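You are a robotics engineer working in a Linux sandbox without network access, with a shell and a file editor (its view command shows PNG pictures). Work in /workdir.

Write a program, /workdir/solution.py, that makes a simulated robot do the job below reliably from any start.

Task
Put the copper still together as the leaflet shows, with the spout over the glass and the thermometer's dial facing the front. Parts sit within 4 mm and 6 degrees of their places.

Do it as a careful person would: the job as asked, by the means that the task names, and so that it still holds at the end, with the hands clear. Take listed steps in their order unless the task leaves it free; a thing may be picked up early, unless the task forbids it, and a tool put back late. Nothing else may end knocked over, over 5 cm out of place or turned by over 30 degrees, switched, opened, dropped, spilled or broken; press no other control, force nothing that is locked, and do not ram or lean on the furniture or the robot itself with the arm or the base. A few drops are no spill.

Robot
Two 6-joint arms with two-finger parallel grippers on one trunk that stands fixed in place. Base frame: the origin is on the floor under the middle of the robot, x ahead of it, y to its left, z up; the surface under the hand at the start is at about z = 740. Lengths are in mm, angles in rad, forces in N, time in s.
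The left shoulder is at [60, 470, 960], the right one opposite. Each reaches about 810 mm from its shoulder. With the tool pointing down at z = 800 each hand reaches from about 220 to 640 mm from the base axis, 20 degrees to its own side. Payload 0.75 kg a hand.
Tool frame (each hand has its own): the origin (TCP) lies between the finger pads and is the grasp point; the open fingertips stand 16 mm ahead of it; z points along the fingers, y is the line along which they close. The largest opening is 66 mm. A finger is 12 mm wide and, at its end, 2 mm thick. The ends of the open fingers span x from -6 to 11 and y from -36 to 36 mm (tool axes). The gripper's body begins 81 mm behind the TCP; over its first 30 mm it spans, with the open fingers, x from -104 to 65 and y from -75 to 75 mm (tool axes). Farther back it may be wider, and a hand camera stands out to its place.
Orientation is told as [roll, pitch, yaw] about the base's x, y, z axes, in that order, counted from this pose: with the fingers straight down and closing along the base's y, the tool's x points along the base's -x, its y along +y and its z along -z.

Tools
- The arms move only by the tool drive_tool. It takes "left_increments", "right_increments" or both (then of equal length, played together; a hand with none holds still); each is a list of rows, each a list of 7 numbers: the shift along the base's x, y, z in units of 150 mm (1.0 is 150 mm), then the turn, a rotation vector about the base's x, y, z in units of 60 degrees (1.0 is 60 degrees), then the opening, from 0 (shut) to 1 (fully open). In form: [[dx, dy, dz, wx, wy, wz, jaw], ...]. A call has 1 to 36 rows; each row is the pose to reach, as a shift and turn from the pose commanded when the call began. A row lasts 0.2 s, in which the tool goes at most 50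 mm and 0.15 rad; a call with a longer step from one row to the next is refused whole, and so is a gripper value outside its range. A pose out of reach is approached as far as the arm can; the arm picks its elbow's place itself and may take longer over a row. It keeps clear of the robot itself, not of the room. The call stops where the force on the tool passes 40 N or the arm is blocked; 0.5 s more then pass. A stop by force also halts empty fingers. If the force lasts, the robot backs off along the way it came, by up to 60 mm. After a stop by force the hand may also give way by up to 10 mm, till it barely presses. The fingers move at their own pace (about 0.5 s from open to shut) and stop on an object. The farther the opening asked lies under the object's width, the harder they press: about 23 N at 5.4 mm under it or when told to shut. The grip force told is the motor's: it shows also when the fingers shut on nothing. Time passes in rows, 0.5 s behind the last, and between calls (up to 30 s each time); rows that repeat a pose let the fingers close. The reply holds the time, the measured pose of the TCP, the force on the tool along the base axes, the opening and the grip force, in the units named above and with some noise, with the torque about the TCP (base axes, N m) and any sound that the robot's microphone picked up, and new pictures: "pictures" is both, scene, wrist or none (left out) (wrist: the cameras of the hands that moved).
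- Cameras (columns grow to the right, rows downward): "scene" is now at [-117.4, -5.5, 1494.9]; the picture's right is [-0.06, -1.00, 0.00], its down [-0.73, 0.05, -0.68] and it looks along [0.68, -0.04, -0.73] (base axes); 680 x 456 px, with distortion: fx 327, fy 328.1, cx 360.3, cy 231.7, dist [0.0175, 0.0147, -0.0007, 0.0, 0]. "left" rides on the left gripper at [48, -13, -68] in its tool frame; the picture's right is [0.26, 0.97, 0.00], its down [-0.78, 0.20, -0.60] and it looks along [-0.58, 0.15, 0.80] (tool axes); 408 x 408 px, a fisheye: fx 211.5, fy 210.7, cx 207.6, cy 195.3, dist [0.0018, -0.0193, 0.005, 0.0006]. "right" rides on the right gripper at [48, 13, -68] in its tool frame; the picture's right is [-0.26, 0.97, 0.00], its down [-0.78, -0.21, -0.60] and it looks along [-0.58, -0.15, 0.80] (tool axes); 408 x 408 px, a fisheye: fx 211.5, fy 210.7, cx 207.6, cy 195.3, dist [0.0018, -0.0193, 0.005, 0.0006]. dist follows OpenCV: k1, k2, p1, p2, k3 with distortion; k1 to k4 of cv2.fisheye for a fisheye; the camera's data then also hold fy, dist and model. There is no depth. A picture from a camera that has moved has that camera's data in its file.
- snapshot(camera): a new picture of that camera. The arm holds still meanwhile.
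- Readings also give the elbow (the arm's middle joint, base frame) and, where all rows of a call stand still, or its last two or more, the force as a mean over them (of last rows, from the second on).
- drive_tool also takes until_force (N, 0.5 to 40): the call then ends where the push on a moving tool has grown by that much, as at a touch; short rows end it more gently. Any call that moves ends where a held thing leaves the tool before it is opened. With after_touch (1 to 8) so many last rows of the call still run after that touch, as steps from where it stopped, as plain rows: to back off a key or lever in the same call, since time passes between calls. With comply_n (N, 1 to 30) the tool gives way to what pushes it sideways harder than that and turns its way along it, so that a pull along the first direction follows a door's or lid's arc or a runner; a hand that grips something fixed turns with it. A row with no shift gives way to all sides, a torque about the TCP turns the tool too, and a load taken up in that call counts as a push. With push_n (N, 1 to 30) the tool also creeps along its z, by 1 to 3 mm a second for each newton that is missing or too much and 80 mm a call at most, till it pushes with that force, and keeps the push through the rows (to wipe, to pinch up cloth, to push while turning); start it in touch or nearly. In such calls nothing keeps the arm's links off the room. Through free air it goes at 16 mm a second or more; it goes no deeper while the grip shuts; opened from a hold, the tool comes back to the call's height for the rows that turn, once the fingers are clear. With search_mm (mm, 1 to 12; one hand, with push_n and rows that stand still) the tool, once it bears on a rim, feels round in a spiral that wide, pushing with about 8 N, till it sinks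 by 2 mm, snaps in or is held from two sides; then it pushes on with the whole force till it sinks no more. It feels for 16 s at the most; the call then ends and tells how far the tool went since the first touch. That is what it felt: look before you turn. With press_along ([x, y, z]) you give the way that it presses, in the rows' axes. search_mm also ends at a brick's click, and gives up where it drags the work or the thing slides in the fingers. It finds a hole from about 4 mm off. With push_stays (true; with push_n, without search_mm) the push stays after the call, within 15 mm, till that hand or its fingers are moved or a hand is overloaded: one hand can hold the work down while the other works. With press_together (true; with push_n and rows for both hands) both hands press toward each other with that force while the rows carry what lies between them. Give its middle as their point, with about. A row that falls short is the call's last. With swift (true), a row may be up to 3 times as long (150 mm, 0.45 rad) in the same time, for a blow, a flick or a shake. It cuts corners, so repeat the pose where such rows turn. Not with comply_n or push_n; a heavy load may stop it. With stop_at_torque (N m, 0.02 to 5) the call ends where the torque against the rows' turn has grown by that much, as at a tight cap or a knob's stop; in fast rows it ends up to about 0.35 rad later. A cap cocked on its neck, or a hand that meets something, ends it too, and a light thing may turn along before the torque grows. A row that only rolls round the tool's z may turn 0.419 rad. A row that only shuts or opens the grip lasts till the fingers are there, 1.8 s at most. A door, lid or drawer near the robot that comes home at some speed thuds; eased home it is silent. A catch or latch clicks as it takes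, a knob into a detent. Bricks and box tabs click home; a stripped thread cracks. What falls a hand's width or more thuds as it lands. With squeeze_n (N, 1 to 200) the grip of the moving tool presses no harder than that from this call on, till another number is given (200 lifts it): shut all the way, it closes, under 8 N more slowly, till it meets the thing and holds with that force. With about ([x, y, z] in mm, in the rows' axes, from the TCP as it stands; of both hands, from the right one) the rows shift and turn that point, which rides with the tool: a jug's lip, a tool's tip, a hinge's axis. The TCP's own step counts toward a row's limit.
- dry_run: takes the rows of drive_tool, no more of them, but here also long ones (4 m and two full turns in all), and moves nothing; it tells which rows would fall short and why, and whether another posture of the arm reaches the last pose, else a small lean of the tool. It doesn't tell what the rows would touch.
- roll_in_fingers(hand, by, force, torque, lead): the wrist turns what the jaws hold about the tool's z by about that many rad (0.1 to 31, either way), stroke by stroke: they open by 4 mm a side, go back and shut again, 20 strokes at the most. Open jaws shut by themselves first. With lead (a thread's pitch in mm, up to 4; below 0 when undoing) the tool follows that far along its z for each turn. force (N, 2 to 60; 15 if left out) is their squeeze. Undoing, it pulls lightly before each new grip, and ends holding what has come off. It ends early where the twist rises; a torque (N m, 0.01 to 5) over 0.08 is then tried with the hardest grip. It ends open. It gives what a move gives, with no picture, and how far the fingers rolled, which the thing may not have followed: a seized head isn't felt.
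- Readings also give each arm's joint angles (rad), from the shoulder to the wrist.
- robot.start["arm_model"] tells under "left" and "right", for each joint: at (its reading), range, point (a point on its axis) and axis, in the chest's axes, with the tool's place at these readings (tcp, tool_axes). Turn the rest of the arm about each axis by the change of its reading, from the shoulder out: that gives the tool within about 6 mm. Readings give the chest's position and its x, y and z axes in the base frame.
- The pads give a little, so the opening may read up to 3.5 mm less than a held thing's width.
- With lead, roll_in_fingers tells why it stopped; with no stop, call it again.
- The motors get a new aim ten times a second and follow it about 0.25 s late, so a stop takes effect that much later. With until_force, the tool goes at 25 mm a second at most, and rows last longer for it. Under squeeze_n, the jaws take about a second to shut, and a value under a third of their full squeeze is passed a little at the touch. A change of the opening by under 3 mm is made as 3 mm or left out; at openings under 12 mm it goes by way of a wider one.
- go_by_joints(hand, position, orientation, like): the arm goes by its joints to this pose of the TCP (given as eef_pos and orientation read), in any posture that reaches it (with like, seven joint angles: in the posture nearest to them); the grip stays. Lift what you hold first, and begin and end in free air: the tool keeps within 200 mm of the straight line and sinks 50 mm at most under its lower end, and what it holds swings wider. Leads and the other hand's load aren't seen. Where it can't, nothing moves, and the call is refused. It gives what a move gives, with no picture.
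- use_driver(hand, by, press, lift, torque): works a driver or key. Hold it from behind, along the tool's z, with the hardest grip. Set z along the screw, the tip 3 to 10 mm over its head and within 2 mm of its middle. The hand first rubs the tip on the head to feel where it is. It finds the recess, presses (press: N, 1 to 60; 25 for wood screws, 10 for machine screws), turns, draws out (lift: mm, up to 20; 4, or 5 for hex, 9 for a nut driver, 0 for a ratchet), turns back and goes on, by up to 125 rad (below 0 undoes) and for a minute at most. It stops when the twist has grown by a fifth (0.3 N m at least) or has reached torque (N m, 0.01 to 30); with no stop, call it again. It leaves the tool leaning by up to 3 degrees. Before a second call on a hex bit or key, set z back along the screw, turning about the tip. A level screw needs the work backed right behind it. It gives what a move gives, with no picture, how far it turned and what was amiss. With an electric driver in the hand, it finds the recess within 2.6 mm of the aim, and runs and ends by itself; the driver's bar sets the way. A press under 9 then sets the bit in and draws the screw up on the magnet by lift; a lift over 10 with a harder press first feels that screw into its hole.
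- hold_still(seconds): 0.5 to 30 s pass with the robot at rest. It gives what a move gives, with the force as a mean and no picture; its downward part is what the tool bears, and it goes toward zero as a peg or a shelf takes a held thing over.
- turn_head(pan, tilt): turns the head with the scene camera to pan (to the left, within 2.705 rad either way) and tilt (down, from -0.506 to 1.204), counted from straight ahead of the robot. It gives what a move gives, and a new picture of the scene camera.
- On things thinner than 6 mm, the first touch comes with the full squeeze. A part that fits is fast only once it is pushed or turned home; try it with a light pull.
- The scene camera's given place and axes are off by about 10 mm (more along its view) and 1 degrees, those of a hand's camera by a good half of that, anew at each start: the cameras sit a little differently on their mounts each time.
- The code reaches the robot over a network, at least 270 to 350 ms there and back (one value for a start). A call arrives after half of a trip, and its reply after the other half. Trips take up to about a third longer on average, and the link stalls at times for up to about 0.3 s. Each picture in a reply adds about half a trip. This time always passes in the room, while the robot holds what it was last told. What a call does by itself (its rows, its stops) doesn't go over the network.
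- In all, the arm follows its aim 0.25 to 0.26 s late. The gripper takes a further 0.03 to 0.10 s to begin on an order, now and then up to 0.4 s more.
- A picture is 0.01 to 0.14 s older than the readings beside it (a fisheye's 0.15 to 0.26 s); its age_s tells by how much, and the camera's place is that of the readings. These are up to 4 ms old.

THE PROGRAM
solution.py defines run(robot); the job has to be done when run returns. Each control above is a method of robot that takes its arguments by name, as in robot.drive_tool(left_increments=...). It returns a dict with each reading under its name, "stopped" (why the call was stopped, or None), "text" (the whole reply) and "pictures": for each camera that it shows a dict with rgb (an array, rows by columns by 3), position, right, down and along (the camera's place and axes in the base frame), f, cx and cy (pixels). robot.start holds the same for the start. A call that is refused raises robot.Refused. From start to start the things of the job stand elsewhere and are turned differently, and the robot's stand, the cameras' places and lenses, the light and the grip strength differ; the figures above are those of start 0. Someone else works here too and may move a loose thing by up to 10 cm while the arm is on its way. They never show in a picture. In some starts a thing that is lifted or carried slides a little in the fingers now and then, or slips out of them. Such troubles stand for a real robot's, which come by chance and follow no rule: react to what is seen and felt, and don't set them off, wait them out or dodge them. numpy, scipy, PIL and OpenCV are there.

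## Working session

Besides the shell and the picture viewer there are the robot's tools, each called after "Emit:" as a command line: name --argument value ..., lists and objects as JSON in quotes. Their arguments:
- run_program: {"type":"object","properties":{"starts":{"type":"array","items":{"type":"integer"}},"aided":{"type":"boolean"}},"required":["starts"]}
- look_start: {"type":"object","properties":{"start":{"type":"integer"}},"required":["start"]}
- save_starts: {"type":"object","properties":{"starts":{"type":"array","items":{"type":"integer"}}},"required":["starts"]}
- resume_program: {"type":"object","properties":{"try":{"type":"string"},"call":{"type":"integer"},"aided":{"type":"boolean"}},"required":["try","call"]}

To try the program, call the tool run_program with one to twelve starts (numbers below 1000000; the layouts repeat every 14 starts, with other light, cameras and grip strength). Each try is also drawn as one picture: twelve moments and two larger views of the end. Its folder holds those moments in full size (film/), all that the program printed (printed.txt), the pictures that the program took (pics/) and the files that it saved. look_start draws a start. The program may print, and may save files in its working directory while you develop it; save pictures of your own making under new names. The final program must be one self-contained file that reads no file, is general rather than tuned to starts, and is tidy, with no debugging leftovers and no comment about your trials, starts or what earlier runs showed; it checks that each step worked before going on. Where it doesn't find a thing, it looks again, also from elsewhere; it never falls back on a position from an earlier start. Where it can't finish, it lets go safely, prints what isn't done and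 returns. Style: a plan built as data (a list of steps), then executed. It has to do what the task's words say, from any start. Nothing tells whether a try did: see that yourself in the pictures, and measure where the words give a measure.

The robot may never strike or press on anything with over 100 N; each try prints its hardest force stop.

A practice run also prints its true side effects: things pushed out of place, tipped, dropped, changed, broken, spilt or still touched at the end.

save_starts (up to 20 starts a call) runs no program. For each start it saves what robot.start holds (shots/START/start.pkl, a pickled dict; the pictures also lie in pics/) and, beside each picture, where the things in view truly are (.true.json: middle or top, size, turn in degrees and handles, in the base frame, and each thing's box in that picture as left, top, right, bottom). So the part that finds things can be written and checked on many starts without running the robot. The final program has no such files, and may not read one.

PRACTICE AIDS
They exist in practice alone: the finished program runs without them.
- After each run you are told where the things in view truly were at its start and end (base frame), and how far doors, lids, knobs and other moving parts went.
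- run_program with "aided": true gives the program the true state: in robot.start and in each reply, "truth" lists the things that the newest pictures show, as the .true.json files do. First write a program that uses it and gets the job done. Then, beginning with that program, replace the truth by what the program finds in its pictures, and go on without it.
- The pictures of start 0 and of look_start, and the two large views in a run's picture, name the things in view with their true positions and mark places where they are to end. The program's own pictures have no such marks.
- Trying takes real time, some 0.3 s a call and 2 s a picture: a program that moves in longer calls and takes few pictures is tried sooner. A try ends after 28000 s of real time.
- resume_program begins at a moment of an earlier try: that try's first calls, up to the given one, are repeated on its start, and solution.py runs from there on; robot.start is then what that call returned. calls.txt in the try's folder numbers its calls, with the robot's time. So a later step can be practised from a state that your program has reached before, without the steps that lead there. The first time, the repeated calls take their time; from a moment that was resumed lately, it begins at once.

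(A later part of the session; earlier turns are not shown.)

```bash
cd /workdir/dev; cat a_geo.py b_mesh.py c_pic.py d_parts.py
```

```text
import functools
import itertools

import cv2
import numpy as np
from scipy.interpolate import CubicSpline
from scipy.ndimage import distance_transform_edt
from scipy.spatial import ConvexHull
from scipy.spatial.transform import Rotation

DEG = np.pi / 180
UP = np.array([0.0, 0.0, 1.0])
TABLE_Z = 740.0
HANDS = ("left", "right")


# ---------------------------------------------------------------- rigid motions


def unit(v):
    v = np.asarray(v, float)
    return v / (np.linalg.norm(v, axis=-1, keepdims=True) + 1e-12)


def around(angle, radius=1.0, z=0.0):
    return np.array([radius * np.cos(angle), radius * np.sin(angle), z])


def rot_x(a):
    c, s = np.cos(a), np.sin(a)
    return np.array([[1, 0, 0], [0, c, -s], [0, s, c]])


def rot_y(a):
    c, s = np.cos(a), np.sin(a)
    return np.array([[c, 0, s], [0, 1, 0], [-s, 0, c]])


def rot_z(a):
    c, s = np.cos(a), np.sin(a)
    return np.array([[c, -s, 0], [s, c, 0], [0, 0, 1]])


def rot_exp(w):
    return cv2.Rodrigues(np.array(w, float))[0]


def rot_log(rot):
    return Rotation.from_matrix(rot).as_rotvec()


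def pose(pos=(0, 0, 0), rot=np.eye(3)):
    t = np.eye(4)
    t[:3, :3], t[:3, 3] = rot, pos
    return t


def inverse(t):
    return pose(-t[:3, 3] @ t[:3, :3], t[:3, :3].T)


def carry(t, points):
    return np.asarray(points, float) @ t[:3, :3].T + t[:3, 3]


def twist(d):
    return pose(d[:3], rot_exp(d[3:]))


def untwist(t):
    return np.r_[t[:3, 3], rot_log(t[:3, :3])]


def shifted(t, by):
    return pose(by) @ t


def swivelled(t, angle):
    return pose(t[:3, 3], rot_z(angle) @ t[:3, :3])


def heading(t):
    return np.arctan2(t[1, 0], t[0, 0])


def wrap(a, period=2 * np.pi):
    return (a + period / 2) % period - period / 2


def gap(a, b):
    """Distance and angle between two poses."""
    cos = (np.sum(a[:3, :3] * b[:3, :3]) - 1) / 2
    return np.linalg.norm(a[:3, 3] - b[:3, 3]), np.arccos(np.clip(cos, -1, 1))


def blend(a, b, share):
    turn = rot_exp(share * rot_log(b[:3, :3] @ a[:3, :3].T))
    return pose(a[:3, 3] + share * (b[:3, 3] - a[:3, 3]), turn @ a[:3, :3])


def transfer(t):
    """Matrix that takes a small motion told in the frame `t` to the frame that holds it."""
    m = np.zeros((6, 6))
    m[:3, :3] = m[3:, 3:] = t[:3, :3]
    m[:3, 3:] = np.cross(t[:3, 3], t[:3, :3].T).T
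    return m


def variance(shift, turn):
    """Covariance of a small motion from its spreads (mm, degrees), one or three of each."""
    return np.diag(np.r_[np.ones(3) * shift, np.ones(3) * turn * DEG] ** 2)


def thin_out(points, step):
    """Indices of the first point in each cube of that size."""
    cells = np.floor(points / step).astype(np.int64) @ [1, 1 << 20, 1 << 40]
    return np.sort(np.unique(cells, return_index=True)[1])


def carry_all(poses, points):
    """The points as each of many poses carries them."""
    return points @ poses[:, :3, :3].transpose(0, 2, 1) + poses[:, None, :3, 3]

# ---------------------------------------------------------------- surface models

# How each material's tone (brightness and two hue measures) differs from the table's, and its spread.
LOOKS = {
    "table": ((0.0, 0.0, 0.0), (0.16, 0.025, 0.03)),
    "shadow": ((-0.4, 0.02, 0.02), (0.25, 0.035, 0.04)),
    "copper": ((-0.25, 0.45, 0.39), (0.33, 0.11, 0.12)),
    "hollow": ((-1.2, 0.78, 0.23), (0.45, 0.25, 0.2)),
    "brass": ((-0.25, 0.23, 0.66), (0.42, 0.12, 0.16)),
    "iron": ((-1.0, -0.04, -0.1), (0.28, 0.06, 0.07)),
    "pit": ((-1.45, 0.15, 0.1), (0.3, 0.3, 0.25)),
    "walnut": ((-0.48, 0.22, 0.13), (0.15, 0.06, 0.09)),
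    "pine": ((-0.03, 0.11, 0.23), (0.16, 0.035, 0.045)),
    "steel": ((-0.1, -0.03, -0.06), (0.28, 0.05, 0.06)),
    "dial": ((0.25, -0.06, -0.08), (0.2, 0.03, 0.035)),
    "glass": ((-0.25, -0.17, -0.01), (0.14, 0.05, 0.05)),
    "cobalt": ((-0.5, -0.35, -0.25), (0.25, 0.15, 0.18)),
    "paper": ((0.42, -0.1, -0.12), (0.16, 0.04, 0.04)),
    "robot": ((-1.05, -0.04, -0.08), (0.3, 0.05, 0.06)),
}
MATERIAL = {name: k for k, name in enumerate(LOOKS)}
FAR = 45.0


class Piece:
    """A solid: fine grid for its smooth outline, crease samples, coarse triangles for rays."""

    def __init__(self):
        self.points, self.normals = np.zeros((0, 3)), np.zeros((0, 3))
        self.links = np.zeros((0, 2), int)
        self.creases = np.zeros((0, 3, 3))  # point, tangent, outward direction
        self.faces, self.paint = np.zeros((0, 3, 3)), np.zeros(0, int)

    def add_grid(self, points, normals):
        index = len(self.points) + np.arange(points[..., 0].size).reshape(points.shape[:2])
        around = np.c_[index.ravel(), np.roll(index, 1, 1).ravel()]
        self.links = np.r_[self.links, around, np.c_[index[:-1].ravel(), index[1:].ravel()]]
        self.points = np.r_[self.points, points.reshape(-1, 3)]
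        self.normals = np.r_[self.normals, normals.reshape(-1, 3)]

    def add_faces(self, faces, material):
        self.faces = np.r_[self.faces, faces]
        self.paint = np.r_[self.paint, np.full(len(faces), MATERIAL[material])]

    def add_skin(self, grid, material):
        on = np.roll(grid, -1, 1)
        for corners in ((grid[:-1], on[:-1], on[1:]), (grid[:-1], on[1:], grid[1:])):
            self.add_faces(np.stack(corners, 2).reshape(-1, 3, 3), material)

    def add_crease(self, points, tangents, outward):
        self.creases = np.r_[self.creases, np.stack(np.broadcast_arrays(points, tangents, outward), 1)]

    def at(self, t):
        self.points, self.faces = carry(t, self.points), carry(t, self.faces)
        self.normals, self.creases = self.normals @ t[:3, :3].T, self.creases @ t[:3, :3].T
        self.creases[:, 0] += t[:3, 3]
        return self


def resample(points, step):
    """Points and unit tangents along the smooth curve through the given points."""
    points = np.array(points, float)
    along = np.r_[0, np.cumsum(np.linalg.norm(np.diff(points, axis=0), axis=1))]
    curve = CubicSpline(along, points)
    at = np.linspace(0, along[-1], int(along[-1] / step + 0.37) + 2)
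    return curve(at), unit(curve(at, 1))


def revolve(profile, count):
    a = np.arange(count) * 2 * np.pi / count
    r, z = profile[:, :1], profile[:, 1:]
    return np.stack(np.broadcast_arrays(r * np.cos(a), r * np.sin(a), z), -1)


def lathe(*runs):
    """Solid turned about z. Each run is a material and (r, z) points, going on from the last run."""
    piece, last, last_normal = Piece(), [], None
    reach = max(r for run in runs for r, _ in run[1:])
    sides = 12 if reach < 5.2 else 20 if reach < 15.2 else 32
    for material, *points in runs:
        points = last + points
        line, tangent = resample(points, 2.0)
        normal = np.c_[tangent[:, 1], -tangent[:, 0]]
        if np.ptp(line[:, 1]) > 0:
            piece.add_grid(revolve(line, 3 * sides), revolve(normal, 3 * sides))
        if last:
            count = int(3 * line[0, 0] + 12.37)
            outward = revolve(unit(normal[:1] + last_normal), count)[0]
            spokes = revolve(np.array([[1.0, 0.0]]), count)[0]
            piece.add_crease(revolve(line[:1], count)[0], np.cross(UP, spokes), outward)
        coarse = resample(points, 6.0)[0] if len(points) > 2 else np.array(points, float)
        piece.add_skin(revolve(coarse, sides), material)
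        last, last_normal = points[-1:], normal[-1]
    return piece


def tube(material, radius, path, side=(0, 1, 0)):
    """Round bar along a flat curve whose plane is square to `side`."""
    piece = Piece()
    for step, count in ((1.5, 24), (5.0, 10)):
        line, tangent = resample(path, step)
        a = (np.arange(count) * 2 * np.pi / count)[:, None]
        normal = np.cos(a) * unit(side) + np.sin(a) * np.cross(tangent, unit(side))[:, None]
        if count > 10:
            piece.add_grid(line[:, None] + radius * normal, normal)
        else:
            piece.add_skin(line[:, None] + radius * normal, material)
    return piece


def rod(material, radius, low, high):
    return lathe((material, (0, low), (radius, low)), (material, (radius, high)), (material, (0, high)))


def socket(radius, mouth, low, top):
    return lathe(("brass", (0, low), (radius, low)), ("brass", (radius, top)), ("brass", (mouth, top)),
                 ("pit", (mouth, top - 12)), ("pit", (0, top - 12)))


def rounded(corners, radius):
    """Points along a line through the corners, bent round each of them."""
    corners, share = np.array(corners, float), np.linspace(0, 1, 5)[:, None]
    path = [corners[0]]
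    for a, b, c in zip(corners, corners[1:], corners[2:]):
        bend = b + radius * ((1 - share) ** 2 * unit(a - b) + share ** 2 * unit(c - b))
        path += [*np.linspace(path[-1], bend[0], 5)[1:-1], *bend]
    return path + [*np.linspace(path[-1], corners[-1], 5)[1:]]


def hoop(material, radius, thickness, centre):
    path = revolve(np.array([[radius, 0.0]]), 16)[0] + centre
    return tube(material, thickness / 2, np.r_[path, path[:1]], UP)


def block(material, corners):
    """Convex solid with the given corners."""
    piece, hull = Piece(), ConvexHull(corners)
    faces, normals = hull.points[hull.simplices], hull.equations[:, :3]
    flipped = np.sum(np.cross(faces[:, 1] - faces[:, 0], faces[:, 2] - faces[:, 0]) * normals, 1) < 0
    piece.add_faces(np.where(flipped[:, None, None], faces[:, ::-1], faces), material)
    edges = {tuple(sorted(np.delete(hull.simplices[f], k))): normals[f] + normals[g]
             for f, others in enumerate(hull.neighbors) for k, g in enumerate(others)
             if normals[f] @ normals[g] < 0.95}
    for ends in sorted(edges):
        a, b = hull.points[list(ends)]
        share = np.linspace(0, 1, int(np.linalg.norm(b - a) / 1.5 + 3.37))[1:-1, None]
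        piece.add_crease(a + share * (b - a), unit(b - a), unit(edges[ends]))
    return piece


def box(material, *spans):
    return block(material, list(itertools.product(*spans)))


class Shape:
    """Pieces that move together; finds their outline and what rays hit."""

    def __init__(self, *pieces):
        starts = np.cumsum([0] + [len(p.points) for p in pieces])
        self.links = np.concatenate([p.links + s for p, s in zip(pieces, starts)])
        self.points, self.normals, self.creases, self.faces, self.paint = (
            np.concatenate([getattr(p, key) for p in pieces])
            for key in ("points", "normals", "creases", "faces", "paint"))
        corners = self.faces.reshape(-1, 3)
        self.centre = (corners.min(0) + corners.max(0)) / 2
        self.radius = np.linalg.norm(corners - self.centre, axis=1).max()

    def cloud(self, step):
        """Points spread over the surface, about `step` apart, and their materials."""
        counts = np.ceil(1.5 * np.linalg.norm(self.faces - np.roll(self.faces, 1, 1), axis=2).max(1) / step)
        points, paint = [], []
        for n in np.unique(counts).astype(int):
            weights = np.array([(i, j, n - i - j) for i in range(n + 1) for j in range(n + 1 - i)]) / n
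            points.append((weights @ self.faces[counts == n]).reshape(-1, 3))
            paint.append(np.repeat(self.paint[counts == n], len(weights)))
        points, paint = np.concatenate(points), np.concatenate(paint)
        keep = thin_out(points, step)
        return points[keep], paint[keep]

    def field(self):
        """A grid that holds the nearest point of the surface for each cell."""
        cell = np.clip(self.radius / 60, 1.5, 6.0)
        points = self.cloud(0.7 * cell)[0].astype(np.float32)
        corner = points.min(0) - FAR
        owner = np.full(np.ceil((points.max(0) + FAR - corner) / cell).astype(int) + 1, -1, np.int32)
        owner[tuple(np.round((points - corner) / cell).astype(int).T)] = np.arange(len(points))
        return corner, cell, points, owner[tuple(distance_transform_edt(owner < 0, None, False, True))]

    def distance(self, points):
        corner, cell, surface, owner = self.field
        index = np.moveaxis((points - corner) / cell + 0.5, -1, 0).astype(np.int32)
        apart = points - surface[owner.ravel()[np.ravel_multi_index(index, owner.shape, mode="clip")]]
        return np.sqrt(np.einsum("...k,...k", apart, apart))

    def outline(self, eye):
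        """Points that may show as edges from `eye`, their directions across the edge, and outward."""
        facing = np.sum((eye - self.points) * self.normals, 1)
        a, b = self.links[(facing[self.links] > 0).sum(1) == 1].T
        share = (facing[a] / (facing[a] - facing[b]))[:, None]
        points = self.points[a] + share * (self.points[b] - self.points[a])
        normals = unit(self.normals[a] + share * (self.normals[b] - self.normals[a]))
        crease, tangent, outward = self.creases.transpose(1, 0, 2)
        across = unit(np.cross(tangent, crease - eye))
        across *= np.sign(np.sum(across * outward, 1, keepdims=True) + 1e-9)
        self.trace = (a, b, share)  # DEV
        return np.r_[points, crease], np.r_[normals, across], np.r_[normals, outward]

    def cast(self, eye, rays):
        """Distance to the first hit of each unit ray from `eye`, and the material there."""
        depth, paint = np.full(len(rays), np.inf), np.zeros(len(rays), int)
        to_centre = self.centre - eye
        slack = to_centre @ to_centre - self.radius ** 2
        near = np.flatnonzero(rays @ to_centre > (np.sqrt(slack) if slack > 0 else -np.inf))
        if not len(near):
            return depth, paint
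        a, b, c = (self.faces - eye).transpose(1, 0, 2)
        walls = np.stack([np.cross(b, a), np.cross(c, b), np.cross(a, c)])
        volume = np.sum(walls[0] * c, 1)
        front = np.flatnonzero(volume > 1e-6)
        sides = walls[:, front].transpose(0, 2, 1).astype(np.float32)
        for rows in np.array_split(near, len(near) // 256 + 1):
            batch = rays[rows].astype(np.float32)
            ray, face = np.nonzero((batch @ sides[0] >= 0) & (batch @ sides[1] >= 0) & (batch @ sides[2] >= 0))
            ray, face = rows[ray], front[face]
            reach = volume[face] / (np.sum(walls[:, face].sum(0) * rays[ray], 1) + 1e-12)
            order = np.argsort(-reach)
            depth[ray[order]], paint[ray[order]] = reach[order], self.paint[face[order]]
        return depth, paint


# ---------------------------------------------------------------- pictures

TONE_SCALE = np.array([0.45, 0.09, 0.16])
TONES, TONE_SPREADS = np.array(list(LOOKS.values())).transpose(1, 0, 2) / TONE_SCALE


def tone(rgb):
    """Brightness and two hue measures, scaled by how much they tend to vary on one thing."""
    r, g, b = np.moveaxis(np.log(np.maximum(rgb, 0) + 14.0), -1, 0)
    return np.stack([(r + g) / 2, r - g, g - b], -1) / TONE_SCALE.astype(np.float32)


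class Picture:
    def __init__(self, data):
        self.rgb = np.asarray(data["rgb"], np.float32)
        self.focal = np.array([data["f"], data.get("fy", data["f"])])
        self.middle = np.array([data["cx"], data["cy"]])
        self.dist, self.fisheye = np.array(data["dist"], float), data["model"] == "fisheye"
< truncated lines 373-414 >
...re."""

    def __init__(self, picture, camera, shape, place, bodies, most=260):
        eye, view = camera[:3, 3], inverse(camera)
        points, across, outward = shape.outline(carry(inverse(place), eye))
        points, across, outward = carry(place, points), across @ place[:3, :3].T, outward @ place[:3, :3].T
        pixels = picture.project(carry(view, points))
        keep = np.flatnonzero(picture.inside(pixels, 5) & (points[:, 2] > TABLE_Z - 30))
        cells = np.c_[pixels[keep] / 2, across[keep] * 1.2, np.linalg.norm(points[keep] - eye, axis=1) / 6]
        keep = keep[np.sort(np.unique(np.round(cells), axis=0, return_index=True)[1])]
        keep = keep[np.linspace(0, len(keep) - 1, min(len(keep), 3 * most)).astype(int)]
        probes = points[keep] + 0.8 * np.stack([outward[keep], -across[keep], across[keep]]) - eye
        depth, paint = (a.reshape(3, -1) for a in cast_all(bodies, eye, unit(probes.reshape(-1, 3))))
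        contrast = TONES[paint[1]] - TONES[paint[2]]
        reach = np.linalg.norm(probes[0], axis=1)
        shown = (depth[0] > reach - 1.5) & (depth[2] > reach - 12) & (np.linalg.norm(contrast, axis=1) > 0.2)
        shown = np.flatnonzero(shown)
        shown = shown[np.linspace(0, len(shown) - 1, min(len(shown), most)).astype(int)]
        keep, self.contrast, self.paint = keep[shown], contrast[shown], paint[1:, shown]
        self.keep, self.trace = keep, shape.trace  # DEV
        self.points, self.pixels = points[keep], pixels[keep]
        along = picture.project(carry(view, self.points + np.cross(across[keep], unit(self.points - eye)) * 0.1))
        step = (picture.project(carry(view, self.points + across[keep] * 0.1)) - self.pixels) / 0.1
        normal = unit((along - self.pixels) @ [[0, 1], [-1, 0]])
        scale = np.sum(normal * step, 1, keepdims=True)
        self.normal = normal * np.sign(scale)
        self.pull = across[keep] * np.abs(scale)  # pixels across the edge for each mm that it shifts

    def __len__(self):
        return len(self.points)

    def search(self, picture, reach):
        """Finds colour steps of the expected kind across each edge: offsets (px) and strengths (0 to 1)."""
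        steps = np.arange(-reach - 2, reach + 2.1, 0.5)
        line = self.pixels[:, None] + steps[:, None] * self.normal[:, None]
        aside = (self.normal @ [[0, 1], [-1, 0]])[:, None]
        colour = sum(picture.sample(line + k * aside) for k in (-1, 0, 1)) / 3
        rise = colour[:, 3:-3] * 0
        for k in (1, 2):
            rise += colour[:, 3 + k:colour.shape[1] - 3 + k] - colour[:, 3 - k:-3 - k]
        slope = np.sqrt(rise.mean(-1) ** 2 + 6 * rise.var(-1))
        tones = tone(colour)
        change = tones[:, :-8] - tones[:, 8:]
        size = np.linalg.norm(self.contrast, axis=1, keepdims=True)
        match = np.einsum("nkc,nc->nk", change, self.contrast / size)
        unsigned = np.linalg.norm(change, axis=-1)
        match = np.where(size > 1, np.maximum(match, 0) ** 1.5 / np.sqrt(unsigned + 1e-6), 0.7 * unsigned)
        strength = np.minimum(match / np.clip(0.45 * size, 0.6, 2.0), 1) ** 2
        before, here, after = slope[:, :-2], slope[:, 1:-1], slope[:, 2:]
        strength *= (here > before) & (here >= after) & picture.inside(line[:, 4:-4])
        strength *= np.minimum(here / 25, 1)
        offset = steps[4:-4] + 0.25 * (after - before) / np.maximum(2 * here - before - after, 1e-6)
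        best = np.argsort(-strength, axis=1)[:, :reach // 2 + 2]
        self.offsets = np.take_along_axis(np.clip(offset, -99, 99), best, 1)
        self.strengths = np.take_along_axis(strength, best, 1)

    def support(self, shift, width, some=slice(None)):
        """How well each edge is borne out if it lies `shift` px from where it was expected."""
        return np.max(self.strengths[some] * np.exp(-0.5 * ((self.offsets[some] - shift[..., None]) / width) ** 2), -1)

    def pair(self, shift, width):
        """The offset that each edge most likely has, and the trust in it."""
        odds = self.strengths * np.exp(-0.5 * ((self.offsets - shift[:, None]) / width) ** 2)
        total = odds.sum(1)
        return np.sum(odds * self.offsets, 1) / (total + 1e-12), total / (total + 0.2)



# ---------------------------------------------------------------- the gripper

FINGERTIP, MAX_OPENING = 16.0, 66.0
TAKING, LEAVING = 16.0, 8.0  # how much wider than a part the jaws are opened
FINGERS_AT = np.array([2.5, 0.0, 0.0])  # the gripper's frame, midway along the fingertips' width, from the TCP
LENS_AT = np.array([45.5, 0.0, -68.0])
PALM = Shape(box("robot", (-106, 63), (-75, 75), (-125, -81)), box("robot", (-60, 45), (-45, 45), (-230, -125)),
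             box("robot", (40, 68), (-30, 30), (-81, -72)))
PLATFORM = Shape(box("robot", (-100, 170), (-560, 560), (TABLE_Z, 880)))


@functools.lru_cache(32)
def jaws(width):
    """The two fingers in the gripper's frame."""
    blade = [(-5.3, 0, 16), (5.3, 0, 16), (-8.5, 2, 16), (4.4, 2, 16),
             (-31, 6.9, -58), (26.4, 6.9, -58), (-19, 31.3, -58), (20.2, 31.3, -58)]
    root = [(x, y, z) for x, z in ((15, -44), (28, -55), (28, -62), (22, -80), (-12, -80), (-12, -50)) for y in (0, 26)]
    pieces = []
    for side, (corners, sharp_from) in itertools.product((1, -1), ((blade, -38), (root, 0))):
        piece = block("robot", (np.array(corners) + (0, width / 2, 0)) * (1, side, 1))
        piece.creases = piece.creases[piece.creases[:, 0, 2] > sharp_from]
        pieces.append(piece)
    return Shape(*pieces)


@functools.lru_cache(32)
def gripper_points(width):
    """Points on the gripper, densest at the fingertips, and the extra room that each should have."""
    fine, coarse = jaws(width).cloud(5.0)[0], jaws(width).cloud(10.0)[0]
    points = np.r_[fine[fine[:, 2] > -15], coarse[coarse[:, 2] <= -15], PALM.cloud(24.0)[0]]
    return points, np.minimum(0.07 * (FINGERTIP - points[:, 2]), 10)


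def opening_for(width, slack):
    return np.minimum(np.round(width) + slack, MAX_OPENING)


def pinches(centre, axis, width, closing, beyond=7.0, drawback=0.0, step=8):
    """Grips that close along `closing`, lean by every angle to `axis` and reach that far beyond `centre`."""
    grips = []
    for side, lean in itertools.product((1, -1), np.arange(0, 360, step) * DEG):
        y = side * unit(closing)
        z = rot_exp(lean * y) @ -unit(axis)
        grips.append((pose(np.array(centre) + (beyond - FINGERTIP) * z, np.c_[np.cross(y, z), y, z]), width, drawback))
    return grips


def bar_pinches(centre, axis, width, beyond=7.0, drawback=0.0):
    closings = [rot_exp(a * unit(axis)) @ (0, 1, 0) for a in np.arange(0, 180, 10) * DEG]
    return [grip for closing in closings for grip in pinches(centre, axis, width, closing, beyond, drawback)]


# ---------------------------------------------------------------- the kit

ROUND = 36
LEG_ANGLES = np.array([90, 210, 330]) * DEG
PIN_X = 70.0


class Part:
    """A thing's shape, its symmetry about its own z, its grips, the sides that it can rest on,
    the tips that the hand's camera should see while it is held, and how far closing fingers may turn it."""

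    def __init__(self, pieces, symmetry=1, pinches=(), downs=(), tips=(), swivel=0):
        self.shape, self.symmetry, self.pinches, self.tips = Shape(*pieces), symmetry, pinches, np.array(tips, float)
        self.swivels = np.unique([-swivel, 0, swivel]) * DEG
        self.cloud, self.paint = self.shape.cloud(np.clip(self.shape.radius / 22, 1.5, 3.5))
        self.coarse = self.cloud[thin_out(self.cloud, np.clip(self.shape.radius / 8, 4, 10))]
        self.rests = [self.resting(down) for down in ((0, 0, -1), *downs)]

    def grips(self):
        """Poses of the gripper in the part's frame that leave it room, with their widths and drawbacks."""
        places, widths, drawbacks = (np.array(column) for column in zip(*self.pinches))
        room = np.full(len(places), FAR)
        for width in np.unique(widths):
            some = widths == width
            for opening in (opening_for(width, LEAVING), opening_for(width, TAKING)):
                points, pad = gripper_points(opening)
                room[some] = np.minimum(room[some], (self.shape.distance(carry_all(places[some], points)) - pad / 2).min(1))
        places, widths, drawbacks = places[room > 1.2], widths[room > 1.2], drawbacks[room > 1.2]
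        return places, widths, drawbacks, np.array([self.hidden(place, width) for place, width in zip(places, widths)])

    def hidden(self, grip, width):
        """The share of the tips that the camera can't see in this grip."""
        if not len(self.tips):
            return 0.0
        eye = carry(grip, LENS_AT)
        rays = unit(self.tips - eye)
        depth = cast_all([(self.shape, np.eye(4)), (jaws(round(width)), grip)], eye, rays)[0]
        return np.mean((depth < np.linalg.norm(self.tips - eye, axis=1) - 10) | (rays @ unit(grip[:3, 3] - eye) < 0.62))

    def likest(self, place, other):
        """The pose that looks the same as `place` and is turned most like `other`."""
        turn = place[:3, :3].T @ other[:3, :3]
        spin = np.arctan2(turn[1, 0] - turn[0, 1], turn[0, 0] + turn[1, 1])
        return place @ pose(rot=rot_z(spin if self.symmetry == ROUND else spin - wrap(spin, 2 * np.pi / self.symmetry)))

    def tumbles(self):
        """The part on the table with every side down, as it may lean on something after a fall."""
        spins = lambda tilt: np.linspace(0, 2 * np.pi / self.symmetry, int(16 * np.sin(tilt) / self.symmetry) + 1, False)
        return [self.resting(around(spin, np.sin(tilt), -np.cos(tilt))) for tilt in np.arange(0, 181, 20) * DEG for spin in spins(tilt)]

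    def resting(self, down):
        rot = Rotation.align_vectors([-UP], [down])[0].as_matrix()
        return pose((0, 0, TABLE_Z - np.min(self.shape.faces @ rot[2])), rot)


def wall_pinches(radius, z, width, angles, beyond, drawback=0.0):
    return [grip for a in angles for grip in pinches(around(a, radius, z), UP, width, around(a), beyond, drawback)]


def make_base():
    holes = [lathe(("pit", (0, 16.3), (4.9, 16.4)), ("pit", (0, 16.5))).at(pose(around(a, 53.2) - (85, 0, 0)))
             for a in LEG_ANGLES]
    pedestal = lathe(("iron", (0, 16.4), (24, 16.4)), ("iron", (24, 17)), ("iron", (7.3, 29.7)),
                     ("iron", (7.3, 68.7)), ("iron", (44.9, 68.7)), ("iron", (44.9, 79)),
                     ("iron", (41.5, 79)), ("iron", (41.5, 73)), ("iron", (0, 73)))
    return Part([box("walnut", (-165, 165), (-72, 72), (0, 16.4)), *holes, pedestal.at(pose((55, 0, 0))),
                 hoop("brass", 27.2, 4.2, (-85, 0, 18)), hoop("brass", 19.7, 4.2, (131.3, 0, 18))])


def make_burner():
    body = lathe(("brass", (0, 0), (23.8, 0)), ("brass", (23.8, 16.4)), ("brass", (7.2, 24.8)),
                 ("brass", (7.2, 28.6)), ("brass", (2.8, 28.6)), ("steel", (2.8, 36)), ("steel", (0, 36)))
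    return Part([body], ROUND, bar_pinches((0, 0, 13), UP, 47.6, 4.5))


def make_trivet():
    band = lathe(("iron", (46.3, 42.4), (49.9, 42.4)), ("iron", (49.9, 58)), ("iron", (46.3, 58)),
                 ("iron", (46.3, 42.4)), ("iron", (46.4, 42.4)))
    legs = [rod("iron", 3.4, 0, 55).at(pose(around(a, 53.3))) for a in LEG_ANGLES]
    angles = (LEG_ANGLES[:, None] + np.arange(24, 97, 12) * DEG).ravel()
    return Part([band, *legs], 3, wall_pinches(48.1, 51, 3.6, angles, 7.0))


def make_pot():
    body = lathe(("copper", (0, 0), (36.8, 0)),
                 ("copper", (52.7, 6.7), (61, 32), (57.2, 50), (42.4, 64), (26.1, 70.2)),
                 ("copper", (26.1, 88)), ("copper", (23.3, 88)), ("hollow", (23.3, 60)), ("hollow", (0, 60)))
    loop = rounded([(50, -18.4, 44.8), (79, -18.4, 58.4), (79, 18.4, 58.4), (50, 18.4, 44.8)], 15.5)
    handles = [tube("brass", 2.8, loop, (-13.6, 0, 29)).at(pose(rot=rot_z(a))) for a in (0, np.pi)]
    return Part([body, *handles], 2, bar_pinches((0, 0, 81), UP, 52.2, 6))


def make_head():
    body = lathe(("copper", (0, 0), (20.8, 0)), ("copper", (20.8, 18.4)),
                 ("copper", (38.5, 20), (44, 30), (35.8, 42), (19, 52), (11.2, 60.1)))
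    return Part([body, socket(10.4, 8, 60.1, 78)], ROUND, bar_pinches((0, 0, 70), UP, 20.8))


def make_glass():
    body = lathe(("glass", (0, 0), (15, 0)), ("glass", (19.4, 46)), ("glass", (17.9, 46)),
                 ("glass", (13.5, 5)), ("glass", (0, 5)))
    grips = bar_pinches((0, 0, 39), UP, 39) + wall_pinches(17.2, 48, 7.0, np.arange(0, 360, 10) * DEG, 6.3, 2.0)
    return Part([body, hoop("cobalt", 18.8, 2.5, (0, 0, 47.1))], ROUND, grips)


def make_bucket():
    body = lathe(("copper", (0, 0), (39.1, 0)), ("copper", (39.3, 82.3)), ("copper", (37.3, 82.3)),
                 ("hollow", (37.3, 50)), ("hollow", (0, 50)))
    spout = tube("copper", 3.3, rounded([(36, 0, 15), (71, 0, 15.5), (78, 0, 3.1)], 5))
    return Part([body, hoop("copper", 38.8, 3.5, (0, 0, 82.3)), socket(10.6, 7, 82.2, 104), spout],
                1, bar_pinches((0, 0, 95), UP, 21.2))


def make_pipe():
    bends = np.array([(-PIN_X, 0, 54), (-PIN_X, 0, 71.6), (-43.1, 0, 76.5), (53, 0, 50.4),
                      (PIN_X, 0, 37.4), (PIN_X, 0, 17.4)])
    ends = [lathe(("brass", (0, z), (5, z)), ("brass", (5, z + 12)), ("brass", (8.8, z + 12)),
                  ("brass", (8.8, z + 17.7)), ("brass", (0, z + 17.7))).at(pose((x, 0, 0)))
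            for x, z in ((PIN_X, 0), (-PIN_X, 36))]
    slope = bends[3] - bends[2]
    grips = bar_pinches(bends[2] + 0.42 * slope, unit(slope), 11.8, 9) + bar_pinches((-40, 0, 89), UP, 13.2, 3.5, 1.0)
    return Part([tube("copper", 5.9, rounded(bends, 6)), *ends, socket(6.6, 2.8, 72, 95).at(pose((-40, 0, 0)))],
                1, grips, [(0, 1, 0), (0, -1, 0)], [(PIN_X, 0, 14), (-PIN_X, 0, 50)])


def make_thermometer():
    case = lathe(("steel", (0, -5.8), (17, -5.8)), ("steel", (17, 5.8)), ("steel", (15.2, 5.8)), ("dial", (0, 5.8)))
    grips = pinches((0, 0, 0), UP, 11.6, (0, 1, 0), 5) + pinches((0, 0, 0), UP, 11.6, (0, 1, 0), -5, 1.0, 4)
    for a in np.arange(-45, 46, 15) * DEG:
        grips += pinches((0, 0, 0), (0, 1, 0), 34, (np.cos(a), 0, np.sin(a)), 2.0, 0.3 + a * a)
    return Part([case.at(pose(rot=rot_x(90 * DEG))), rod("steel", 2.5, -34, -16)], 2, grips,
                [(0, 1, 0), (0, -1, 0), (0.89, 0, -0.46), (-0.89, 0, -0.46)], [(0, 0, z) for z in (-33, -29, -25)], 14)


def make_holder():
    return Part([box("pine", (-117.5, 117.5), (-32, 32), (0, 23.6)), box("pine", (-113.8, -82), (-16, 16), (23.6, 60))])


def make_leaflet():
    return Part([block("paper", [(x + d, y, z) for x, z in ((0, 0), (120, 270)) for y in (-210, 210) for d in (0, 3)])])


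KIT = {"leaflet": make_leaflet(), "base": make_base(), "pot": make_pot(), "bucket": make_bucket(), "head": make_head(),
       "holder": make_holder(), "burner": make_burner(), "glass": make_glass(), "trivet": make_trivet(),
       "pipe": make_pipe(), "thermometer": make_thermometer()}
```

```bash
cd /workdir/dev; sed -n 1,66p c_pic.py; cat e_arm.py f_track.py
```

```text
# ---------------------------------------------------------------- pictures

TONE_SCALE = np.array([0.45, 0.09, 0.16])
TONES, TONE_SPREADS = np.array(list(LOOKS.values())).transpose(1, 0, 2) / TONE_SCALE


def tone(rgb):
    """Brightness and two hue measures, scaled by how much they tend to vary on one thing."""
    r, g, b = np.moveaxis(np.log(np.maximum(rgb, 0) + 14.0), -1, 0)
    return np.stack([(r + g) / 2, r - g, g - b], -1) / TONE_SCALE.astype(np.float32)


class Picture:
    def __init__(self, data):
        self.rgb = np.asarray(data["rgb"], np.float32)
        self.focal = np.array([data["f"], data.get("fy", data["f"])])
        self.middle = np.array([data["cx"], data["cy"]])
        self.dist, self.fisheye = np.array(data["dist"], float), data["model"] == "fisheye"
        axes = np.c_[data["right"], data["down"], data["along"]]
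        self.told = pose(data["position"], Rotation.from_matrix(axes).as_matrix())

    def project(self, points):
        """Pixels of points given in the camera's frame."""
        xy, z, k = points[..., :2], points[..., 2:], self.dist
        if self.fisheye:
            r = np.linalg.norm(xy, axis=-1, keepdims=True) + 1e-9
            a = np.arctan2(r, z)
            return self.middle + self.focal * xy / r * a * np.polyval([*k[::-1], 1], np.minimum(a * a, 2))
        xy = xy / np.maximum(z, 1.0)
        r2 = np.sum(xy * xy, -1, keepdims=True)
        skew = 2 * xy * (xy @ k[[3, 2]])[..., None] + r2 * k[[3, 2]]
        return self.middle + self.focal * (xy * np.polyval([k[4], k[1], k[0], 1], r2) + skew)

    def inside(self, pixels, margin=3):
        size = np.array(self.rgb.shape[1::-1])
        ok = np.all((pixels > margin) & (pixels < size - 1 - margin), -1)
        if self.fisheye:
            ok &= np.linalg.norm((pixels - self.middle) / self.focal, axis=-1) < 1.03 - margin / self.focal[0]
        return ok

    def sample(self, pixels, image=None):
        flat = pixels.reshape(-1, 2).astype(np.float32)
        grid = np.resize(flat, (len(flat) // 1024 + 1, 1024, 2))
        image = self.rgb if image is None else image
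        found = cv2.remap(image, grid, None, cv2.INTER_LINEAR, borderMode=cv2.BORDER_REPLICATE)
        return found.reshape(grid[..., 0].size, -1)[:len(flat)].reshape(*pixels.shape[:-1], -1)


def cast_all(bodies, eye, rays):
    """First hits among the posed shapes; the background counts as table."""
    depth, paint = np.full(len(rays), np.inf), np.zeros(len(rays), int)
    for shape, place in bodies:
        reach, hit = shape.cast(carry(inverse(place), eye), rays @ place[:3, :3])
        nearer = reach < depth
        depth[nearer], paint[nearer] = reach[nearer], hit[nearer]
    return depth, paint


class Edges:
    """The edges that one posed shape should show in a picture."""

    def __init__(self, picture, camera, shape, place, bodies, most=260):
        eye, view = camera[:3, 3], inverse(camera)
        points, across, outward = shape.outline(carry(inverse(place), eye))
        points, across, outward = carry(place, points), across @ place[:3, :3].T, outward @ place[:3, :3].T


# ---------------------------------------------------------------- arms

SHOULDER = {"left": np.array([60.0, 470.0, 960.0]), "right": np.array([60.0, -470.0, 960.0])}
JOINTS = (((0, 0, 0), 2), ((0, 0, 0), 1), ((60, 0, 300), 1), ((0, 0, 300), 2), ((0, 0, 0), 1), ((0, 0, 0), 2))
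UPPER_ARM, CRANK, FOREARM, WRIST_TO_TCP = np.hypot(60, 300), np.arctan2(60, 300), 300.0, 199.7
LIMB_RADIUS = 48.0
JOINT_LOW = np.array([-2.2, -0.9, 0.39, -1.95, 0.19, -3.0])
JOINT_HIGH = np.array([2.2, 1.215, 2.7, 1.95, 2.15, 3.0])
JOINT_PLAY = np.array([2.8, 21, 5, 1.8, 3, 2.5]) * 1e-3  # how far friction keeps a joint behind its aim
JOINT_NOISE = np.array([1.2, 2.5, 5, 2.2, 3.7, 3]) * 1e-3  # scatter of where it comes to rest
JOINT_STEP = np.array([0.6, 2, 1, 1, 1, 1]) * 1e-3  # smaller moves are left out
FINGERS_DOWN = np.diag([-1.0, 1.0, -1.0])


def link(k, angles):
    offset, axis = JOINTS[k]
    t, (a, b) = np.zeros((*np.shape(angles), 4, 4)) + pose(offset), (2, 0) if axis == 1 else (0, 1)
    t[..., a, a] = t[..., b, b] = np.cos(angles)
    t[..., b, a], t[..., a, b] = np.sin(angles), -np.sin(angles)
    return t


def tool_at(hand, joints):
    t = pose(SHOULDER[hand])
    for k in range(6):
        t = t @ link(k, joints[..., k])
    return t @ pose((0, 0, WRIST_TO_TCP))


def limbs_at(hand, joints):
    """Points along the middle of the arm, from halfway up to the elbow out to the wrist."""
    upper = pose(SHOULDER[hand]) @ link(0, joints[:, 0]) @ link(1, joints[:, 1])
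    return np.concatenate([carry_all(upper, np.linspace((30, 0, 150), JOINTS[2][0], 4)),
                           carry_all(upper @ link(2, joints[:, 2]), np.linspace((0, 0, 40), JOINTS[3][0], 7))], 1)


def joints_for(hand, tools):
    """Joint angles for one or many tool poses; the elbow is straight where a pose is out of reach."""
    x, y, z = np.moveaxis(tools[..., :3, 3] - WRIST_TO_TCP * tools[..., :3, 2] - SHOULDER[hand], -1, 0)
    cos = np.clip((x * x + y * y + z * z - UPPER_ARM ** 2 - FOREARM ** 2) / (2 * UPPER_ARM * FOREARM), -1, 1)
    bend, waist = np.arccos(cos), np.arctan2(y, x)
    lean = np.arctan2(np.hypot(x, y), z) - np.arctan2(FOREARM * np.sin(bend), UPPER_ARM + FOREARM * cos)
    c, s, cp, sp = np.cos(waist), np.sin(waist), np.cos(lean + bend), np.sin(lean + bend)
    forearm = np.stack([c * cp, s * cp, -sp, -s, c, 0 * c, c * sp, s * sp, cp], -1).reshape(*c.shape, 3, 3)
    m = forearm @ tools[..., :3, :3]
    return np.stack([waist, lean - CRANK, bend + CRANK, np.arctan2(m[..., 1, 2], m[..., 0, 2]),
                     np.arccos(np.clip(m[..., 2, 2], -1, 1)), np.arctan2(m[..., 2, 1], -m[..., 2, 0])], -1)


def strain(joints, margin=0.0):
    """Grows as joints come near their ends, and is infinite within the margin of them."""
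    room = np.minimum(joints - JOINT_LOW, JOINT_HIGH - joints)
    cost = np.sum(np.maximum(1 - room / (0.3, 0.12, 0.4, 0.6, 0.35, 0.3), 0) ** 2, -1)
    return np.where(room.min(-1) > margin, cost, np.inf)


class Arm:
    """Drives one arm along joint paths, making up for the lag that friction gives each joint."""

    def __init__(self, robot, hand):
        self.robot, self.hand, self.opening = robot, hand, MAX_OPENING
        self.read(robot.start)
        self.play, self.sides = JOINT_PLAY.copy(), np.zeros(6)
        self.doubt = np.zeros((6, 2, 2))  # covariance of each joint's offset and play
        self.doubt[:, 1, 1] = (0.15 * JOINT_PLAY) ** 2
        self.forget_aim()

    def read(self, reply):
        roll, pitch, yaw = reply[f"{self.hand}_orientation"]
        self.tool = pose(reply[f"{self.hand}_eef_pos"], rot_z(yaw) @ rot_y(pitch) @ rot_x(roll) @ FINGERS_DOWN)
        self.joints, self.width = joints_for(self.hand, self.tool), reply[f"{self.hand}_width"]
        self.reply = reply  # DEV

    def forget_aim(self):
        self.aim = self.tool
        self.doubt[:, 0, 0] += 0.03 ** 2

    def follow(self, path, speed=30.0, free=True, **options):
        """Goes through the joint angles of `path` at `speed` mm a row; tells whether nothing stopped it."""
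        start, aims, moved = self.joints, [joints_for(self.hand, self.aim)], np.zeros(6, bool)
        last, paces = start, []
        for joints in path:
            going = np.abs(joints - last) > JOINT_STEP
            self.sides, moved = np.where(going, np.sign(joints - last), self.sides), moved | going
            aims.append(np.where(going, last + self.sides * self.play, aims[-1]))
            aims.append(np.where(going, joints + self.sides * self.play, aims[-1]))
            paces += [40.0, speed]
            last = np.where(going, joints, last)
        rows = [row for a, b, pace in zip(aims, aims[1:], paces) for row in self.rows_between(a, b, pace)]
        done = self.drive(rows or [self.aim], **options)
        self.doubt[:, 0, 0] += min(0.02 * np.abs(self.joints - start).max() + 0.0007, 0.01) ** 2
        dev_follow(self, start, path, aims, moved, done, free)  # DEV
        if done and free:
            self.learn(moved)
        return done

    def rows_between(self, a, b, pace):
        marks = tool_at(self.hand, np.linspace(a, b, 7))
        far, turn = 6 * np.max([gap(*pair) for pair in zip(marks, marks[1:])], 0)
        count = np.ceil(max(far / pace, max(turn, np.abs(b - a).max()) / min(pace / 200, 0.13)) - 0.03)
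        return tool_at(self.hand, np.linspace(a, b, int(count) + 1)[1:])

    def drive(self, rows, **options):
        while rows:
            turns = [gap(self.aim, row)[1] for row in rows[:36]]
            count = next((k for k, turn in enumerate(turns) if turn > 2.8), len(turns))
            steps = [[*map(float, (row[:3, 3] - self.aim[:3, 3]) / 150),
                      *map(float, rot_log(row[:3, :3] @ self.aim[:3, :3].T) / (60 * DEG)),
                      float(self.opening / MAX_OPENING)] for row in rows[:count]]
            reply = self.robot.drive_tool(**{f"{self.hand}_increments": steps}, **options)
            self.read(reply)
            self.aim, rows = rows[count - 1], rows[count:]
            if reply["stopped"] or "out of reach" in reply["text"]:
                note("STOP", self.hand, reply["stopped"], [t for t in reply["text"].split("\n") if "reach" in t])  # DEV
                self.forget_aim()
                return False
        return True

    def learn(self, moved):
        """Corrects the tracked aim and each joint's play from where the joints came to rest."""
        aim = joints_for(self.hand, self.aim)
        for k in np.flatnonzero(moved):
            row = np.array([1.0, self.sides[k]])
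            self.doubt[k, 1, 1] += (0.02 * JOINT_PLAY[k]) ** 2
            gain = self.doubt[k] @ row / (row @ self.doubt[k] @ row + JOINT_NOISE[k] ** 2)
            offset, play = gain * (aim[k] - self.joints[k] - self.sides[k] * self.play[k])
            self.doubt[k] -= np.outer(gain, row @ self.doubt[k])
            self.play[k] = np.clip(self.play[k] + play, 0.3 * JOINT_PLAY[k], 1.8 * JOINT_PLAY[k])
            aim[k] -= offset
        self.aim = tool_at(self.hand, aim)

    def set_jaws(self, opening, **options):
        self.opening = np.clip(opening, 0, MAX_OPENING)
        self.drive([self.aim] * 2, **options)


# ---------------------------------------------------------------- keeping track of where things are

SWAY = variance(0.6, 0.22)  # the share of an arm's error that changes with its posture
FIT_ERROR = variance(0.25, 0.35)
TRIAL_STARTS = np.random.default_rng(0).normal(size=(900, 6)) * np.linspace(0, 1.6, 900)[:, None] ** 0.5


class Frames:
    """Kalman filter over a tree of frames. Each stands at parent @ given @ own, of which `own` is estimated."""

    def __init__(self):
        self.parent, self.given, self.own, self.slot = {}, {}, {}, {}
        self.cov = np.zeros((0, 0))

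    def put(self, name, parent, place, cov):
        """Starts the estimate of a frame afresh; `place` counts from its parent."""
        if name not in self.slot:
            self.slot[name] = slice(len(self.cov), len(self.cov) + 6)
            self.cov = np.pad(self.cov, (0, 6))
        slot = self.slot[name]
        self.cov[slot], self.cov[:, slot] = 0, 0
        self.cov[slot, slot] = cov
        self.parent[name], self.given[name], self.own[name] = parent, np.eye(4), place

    def loosen(self, name, cov):
        self.cov[self.slot[name], self.slot[name]] += cov

    def respin(self, name, turn):
        """Tells the same estimate in axes that are turned by `turn`."""
        slot, back = self.slot[name], transfer(inverse(turn))
        self.own[name] = self.own[name] @ turn
        self.cov[slot] = back @ self.cov[slot]
        self.cov[:, slot] = self.cov[:, slot] @ back.T

    def fade(self, name, keep, cov):
        """Lets a passing error die away to the share `keep`, while a new one of size `cov` takes over."""
        self.own[name] = twist(keep * untwist(self.own[name]))
        self.cov[self.slot[name]] *= keep
        self.cov[:, self.slot[name]] *= keep
        self.loosen(name, (1 - keep ** 2) * cov)

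    def place(self, name):
        return np.eye(4) if name is None else self.place(self.parent[name]) @ self.given[name] @ self.own[name]

    def between(self, name, other):
        return inverse(self.place(other)) @ self.place(name)

    def leverage(self, name, other):
        """How the errors of all frames move `name` against `other`, told in the frame `name`."""
        rows = np.zeros((6, len(self.cov)))
        for frame, sign in ((name, 1), (other, -1)):
            while frame:
                rows[:, self.slot[frame]] += sign * transfer(self.place(frame))
                frame = self.parent[frame]
        return transfer(inverse(self.place(name))) @ rows

    def spread(self, name, other):
        rows = self.leverage(name, other)
        return rows @ self.cov @ rows.T

    def update(self, name, other, seen, weight, pull):
        """Takes in that `name` is near `seen` against `other`; a motion m from there costs m'Wm / 2 - pull'm."""
        soften = np.linalg.inv(np.eye(6) + weight @ FIT_ERROR)
        weight, pull, rows = soften @ weight, soften @ pull, self.leverage(name, other)
        cross, before, step = self.cov @ rows.T, dict(self.own), np.zeros(len(self.cov))
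        gain = cross @ np.linalg.inv(np.eye(6) + weight @ rows @ cross)
        for _ in range(3):
            step = gain @ (pull - weight @ (untwist(inverse(seen) @ self.between(name, other)) - rows @ step))
            self.own = {frame: own @ twist(step[self.slot[frame]]) for frame, own in before.items()}
        self.cov -= gain @ weight @ cross.T
        self.cov = (self.cov + self.cov.T) / 2


class Fit:
    """The pose at which a shape's edges best agree with a picture, given where it is expected."""

    def __init__(self, picture, camera, shape, others, expected, cov, start=None):
        self.place, self.support, self.count, self.surprise = expected if start is None else start, 0.0, 0, 0.0
        cov = cov + FIT_ERROR
        prior = np.linalg.inv(cov)
        roam = cov if start is None else np.linalg.inv(prior + np.linalg.inv(variance(5, 5)))
        for _ in range(4):
            edges = Edges(picture, camera, shape, self.place, [*others, (shape, self.place)])
            if len(edges) < 14:
                self.support, self.count = 0.0, 0
                return
            lever = np.c_[edges.pull, np.cross(edges.points - self.place[:3, 3], edges.pull)]
            rows = (lever.reshape(-1, 3) @ self.place[:3, :3]).reshape(-1, 6)
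            reach = int(np.clip(3 * np.percentile(np.sum(rows @ roam * rows, 1), 85) ** 0.5, 3, 26))
            edges.search(picture, reach)
            mean = untwist(inverse(self.place) @ expected)
            width = max(reach / 7, 1.5)
            starts = self.best_starts(edges, rows, roam, width) if reach > 4 else [np.zeros(6)]
            _, step, shift, weight, pull = max((self.settle(edges, rows, mean, prior, s, width) for s in starts),
                                               key=lambda result: result[0])
            self.at = self.place  # DEV
            self.place, self.weight, self.pull = self.place @ twist(step), weight, pull - weight @ step
            self.support, self.count = np.mean(edges.support(shift, 1.0)), len(edges)
            self.surprise = np.sqrt((step - mean) @ prior @ (step - mean))
            self.edges = edges  # DEV
            if np.percentile(np.abs(shift), 90) < 1.5:
                return
            roam = np.linalg.inv(prior + weight / 30)

    @staticmethod
    def best_starts(edges, rows, roam, width):
        trials = TRIAL_STARTS @ np.linalg.cholesky(roam).T
        some = slice(None, None, len(edges) // 70 + 1)
        scores = edges.support(trials @ rows[some].T, 1.3 * width, some).mean(1)
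        return [trials[0], *trials[np.argsort(-scores)[:4]]]

    @staticmethod
    def settle(edges, rows, mean, prior, start, width):
        """Pairs edges and solves in turn. Two more unknowns let the outline swell by size and by glare."""
        rows = np.c_[rows, 0.2 * np.linalg.norm(edges.pull, axis=1), 0.15 * np.clip(edges.contrast[:, 0], -1, 1)]
        step, firm = np.r_[start, 0, 0], np.eye(8)
        firm[:6, :6] = prior
        for width in np.geomspace(1.3 * width, 0.9, 7):
            offset, trust = edges.pair(rows @ step, width)
            weighted = rows * (trust / (2 + 4 * width ** 2))[:, None]
            weight, pull = weighted.T @ rows, weighted.T @ offset
            step = np.linalg.solve(weight + firm, pull + np.r_[prior @ mean, 0, 0])
        shift, stray = rows @ step, step[:6] - mean
        score = edges.support(shift, 1.2).sum() / 3 - stray @ prior @ stray / 2
        spare = weight[:6, 6:] @ np.linalg.inv(weight[6:, 6:] + np.eye(2))
        return score, step[:6], shift, weight[:6, :6] - spare @ weight[6:, :6], pull[:6] - spare @ pull[6:]
```

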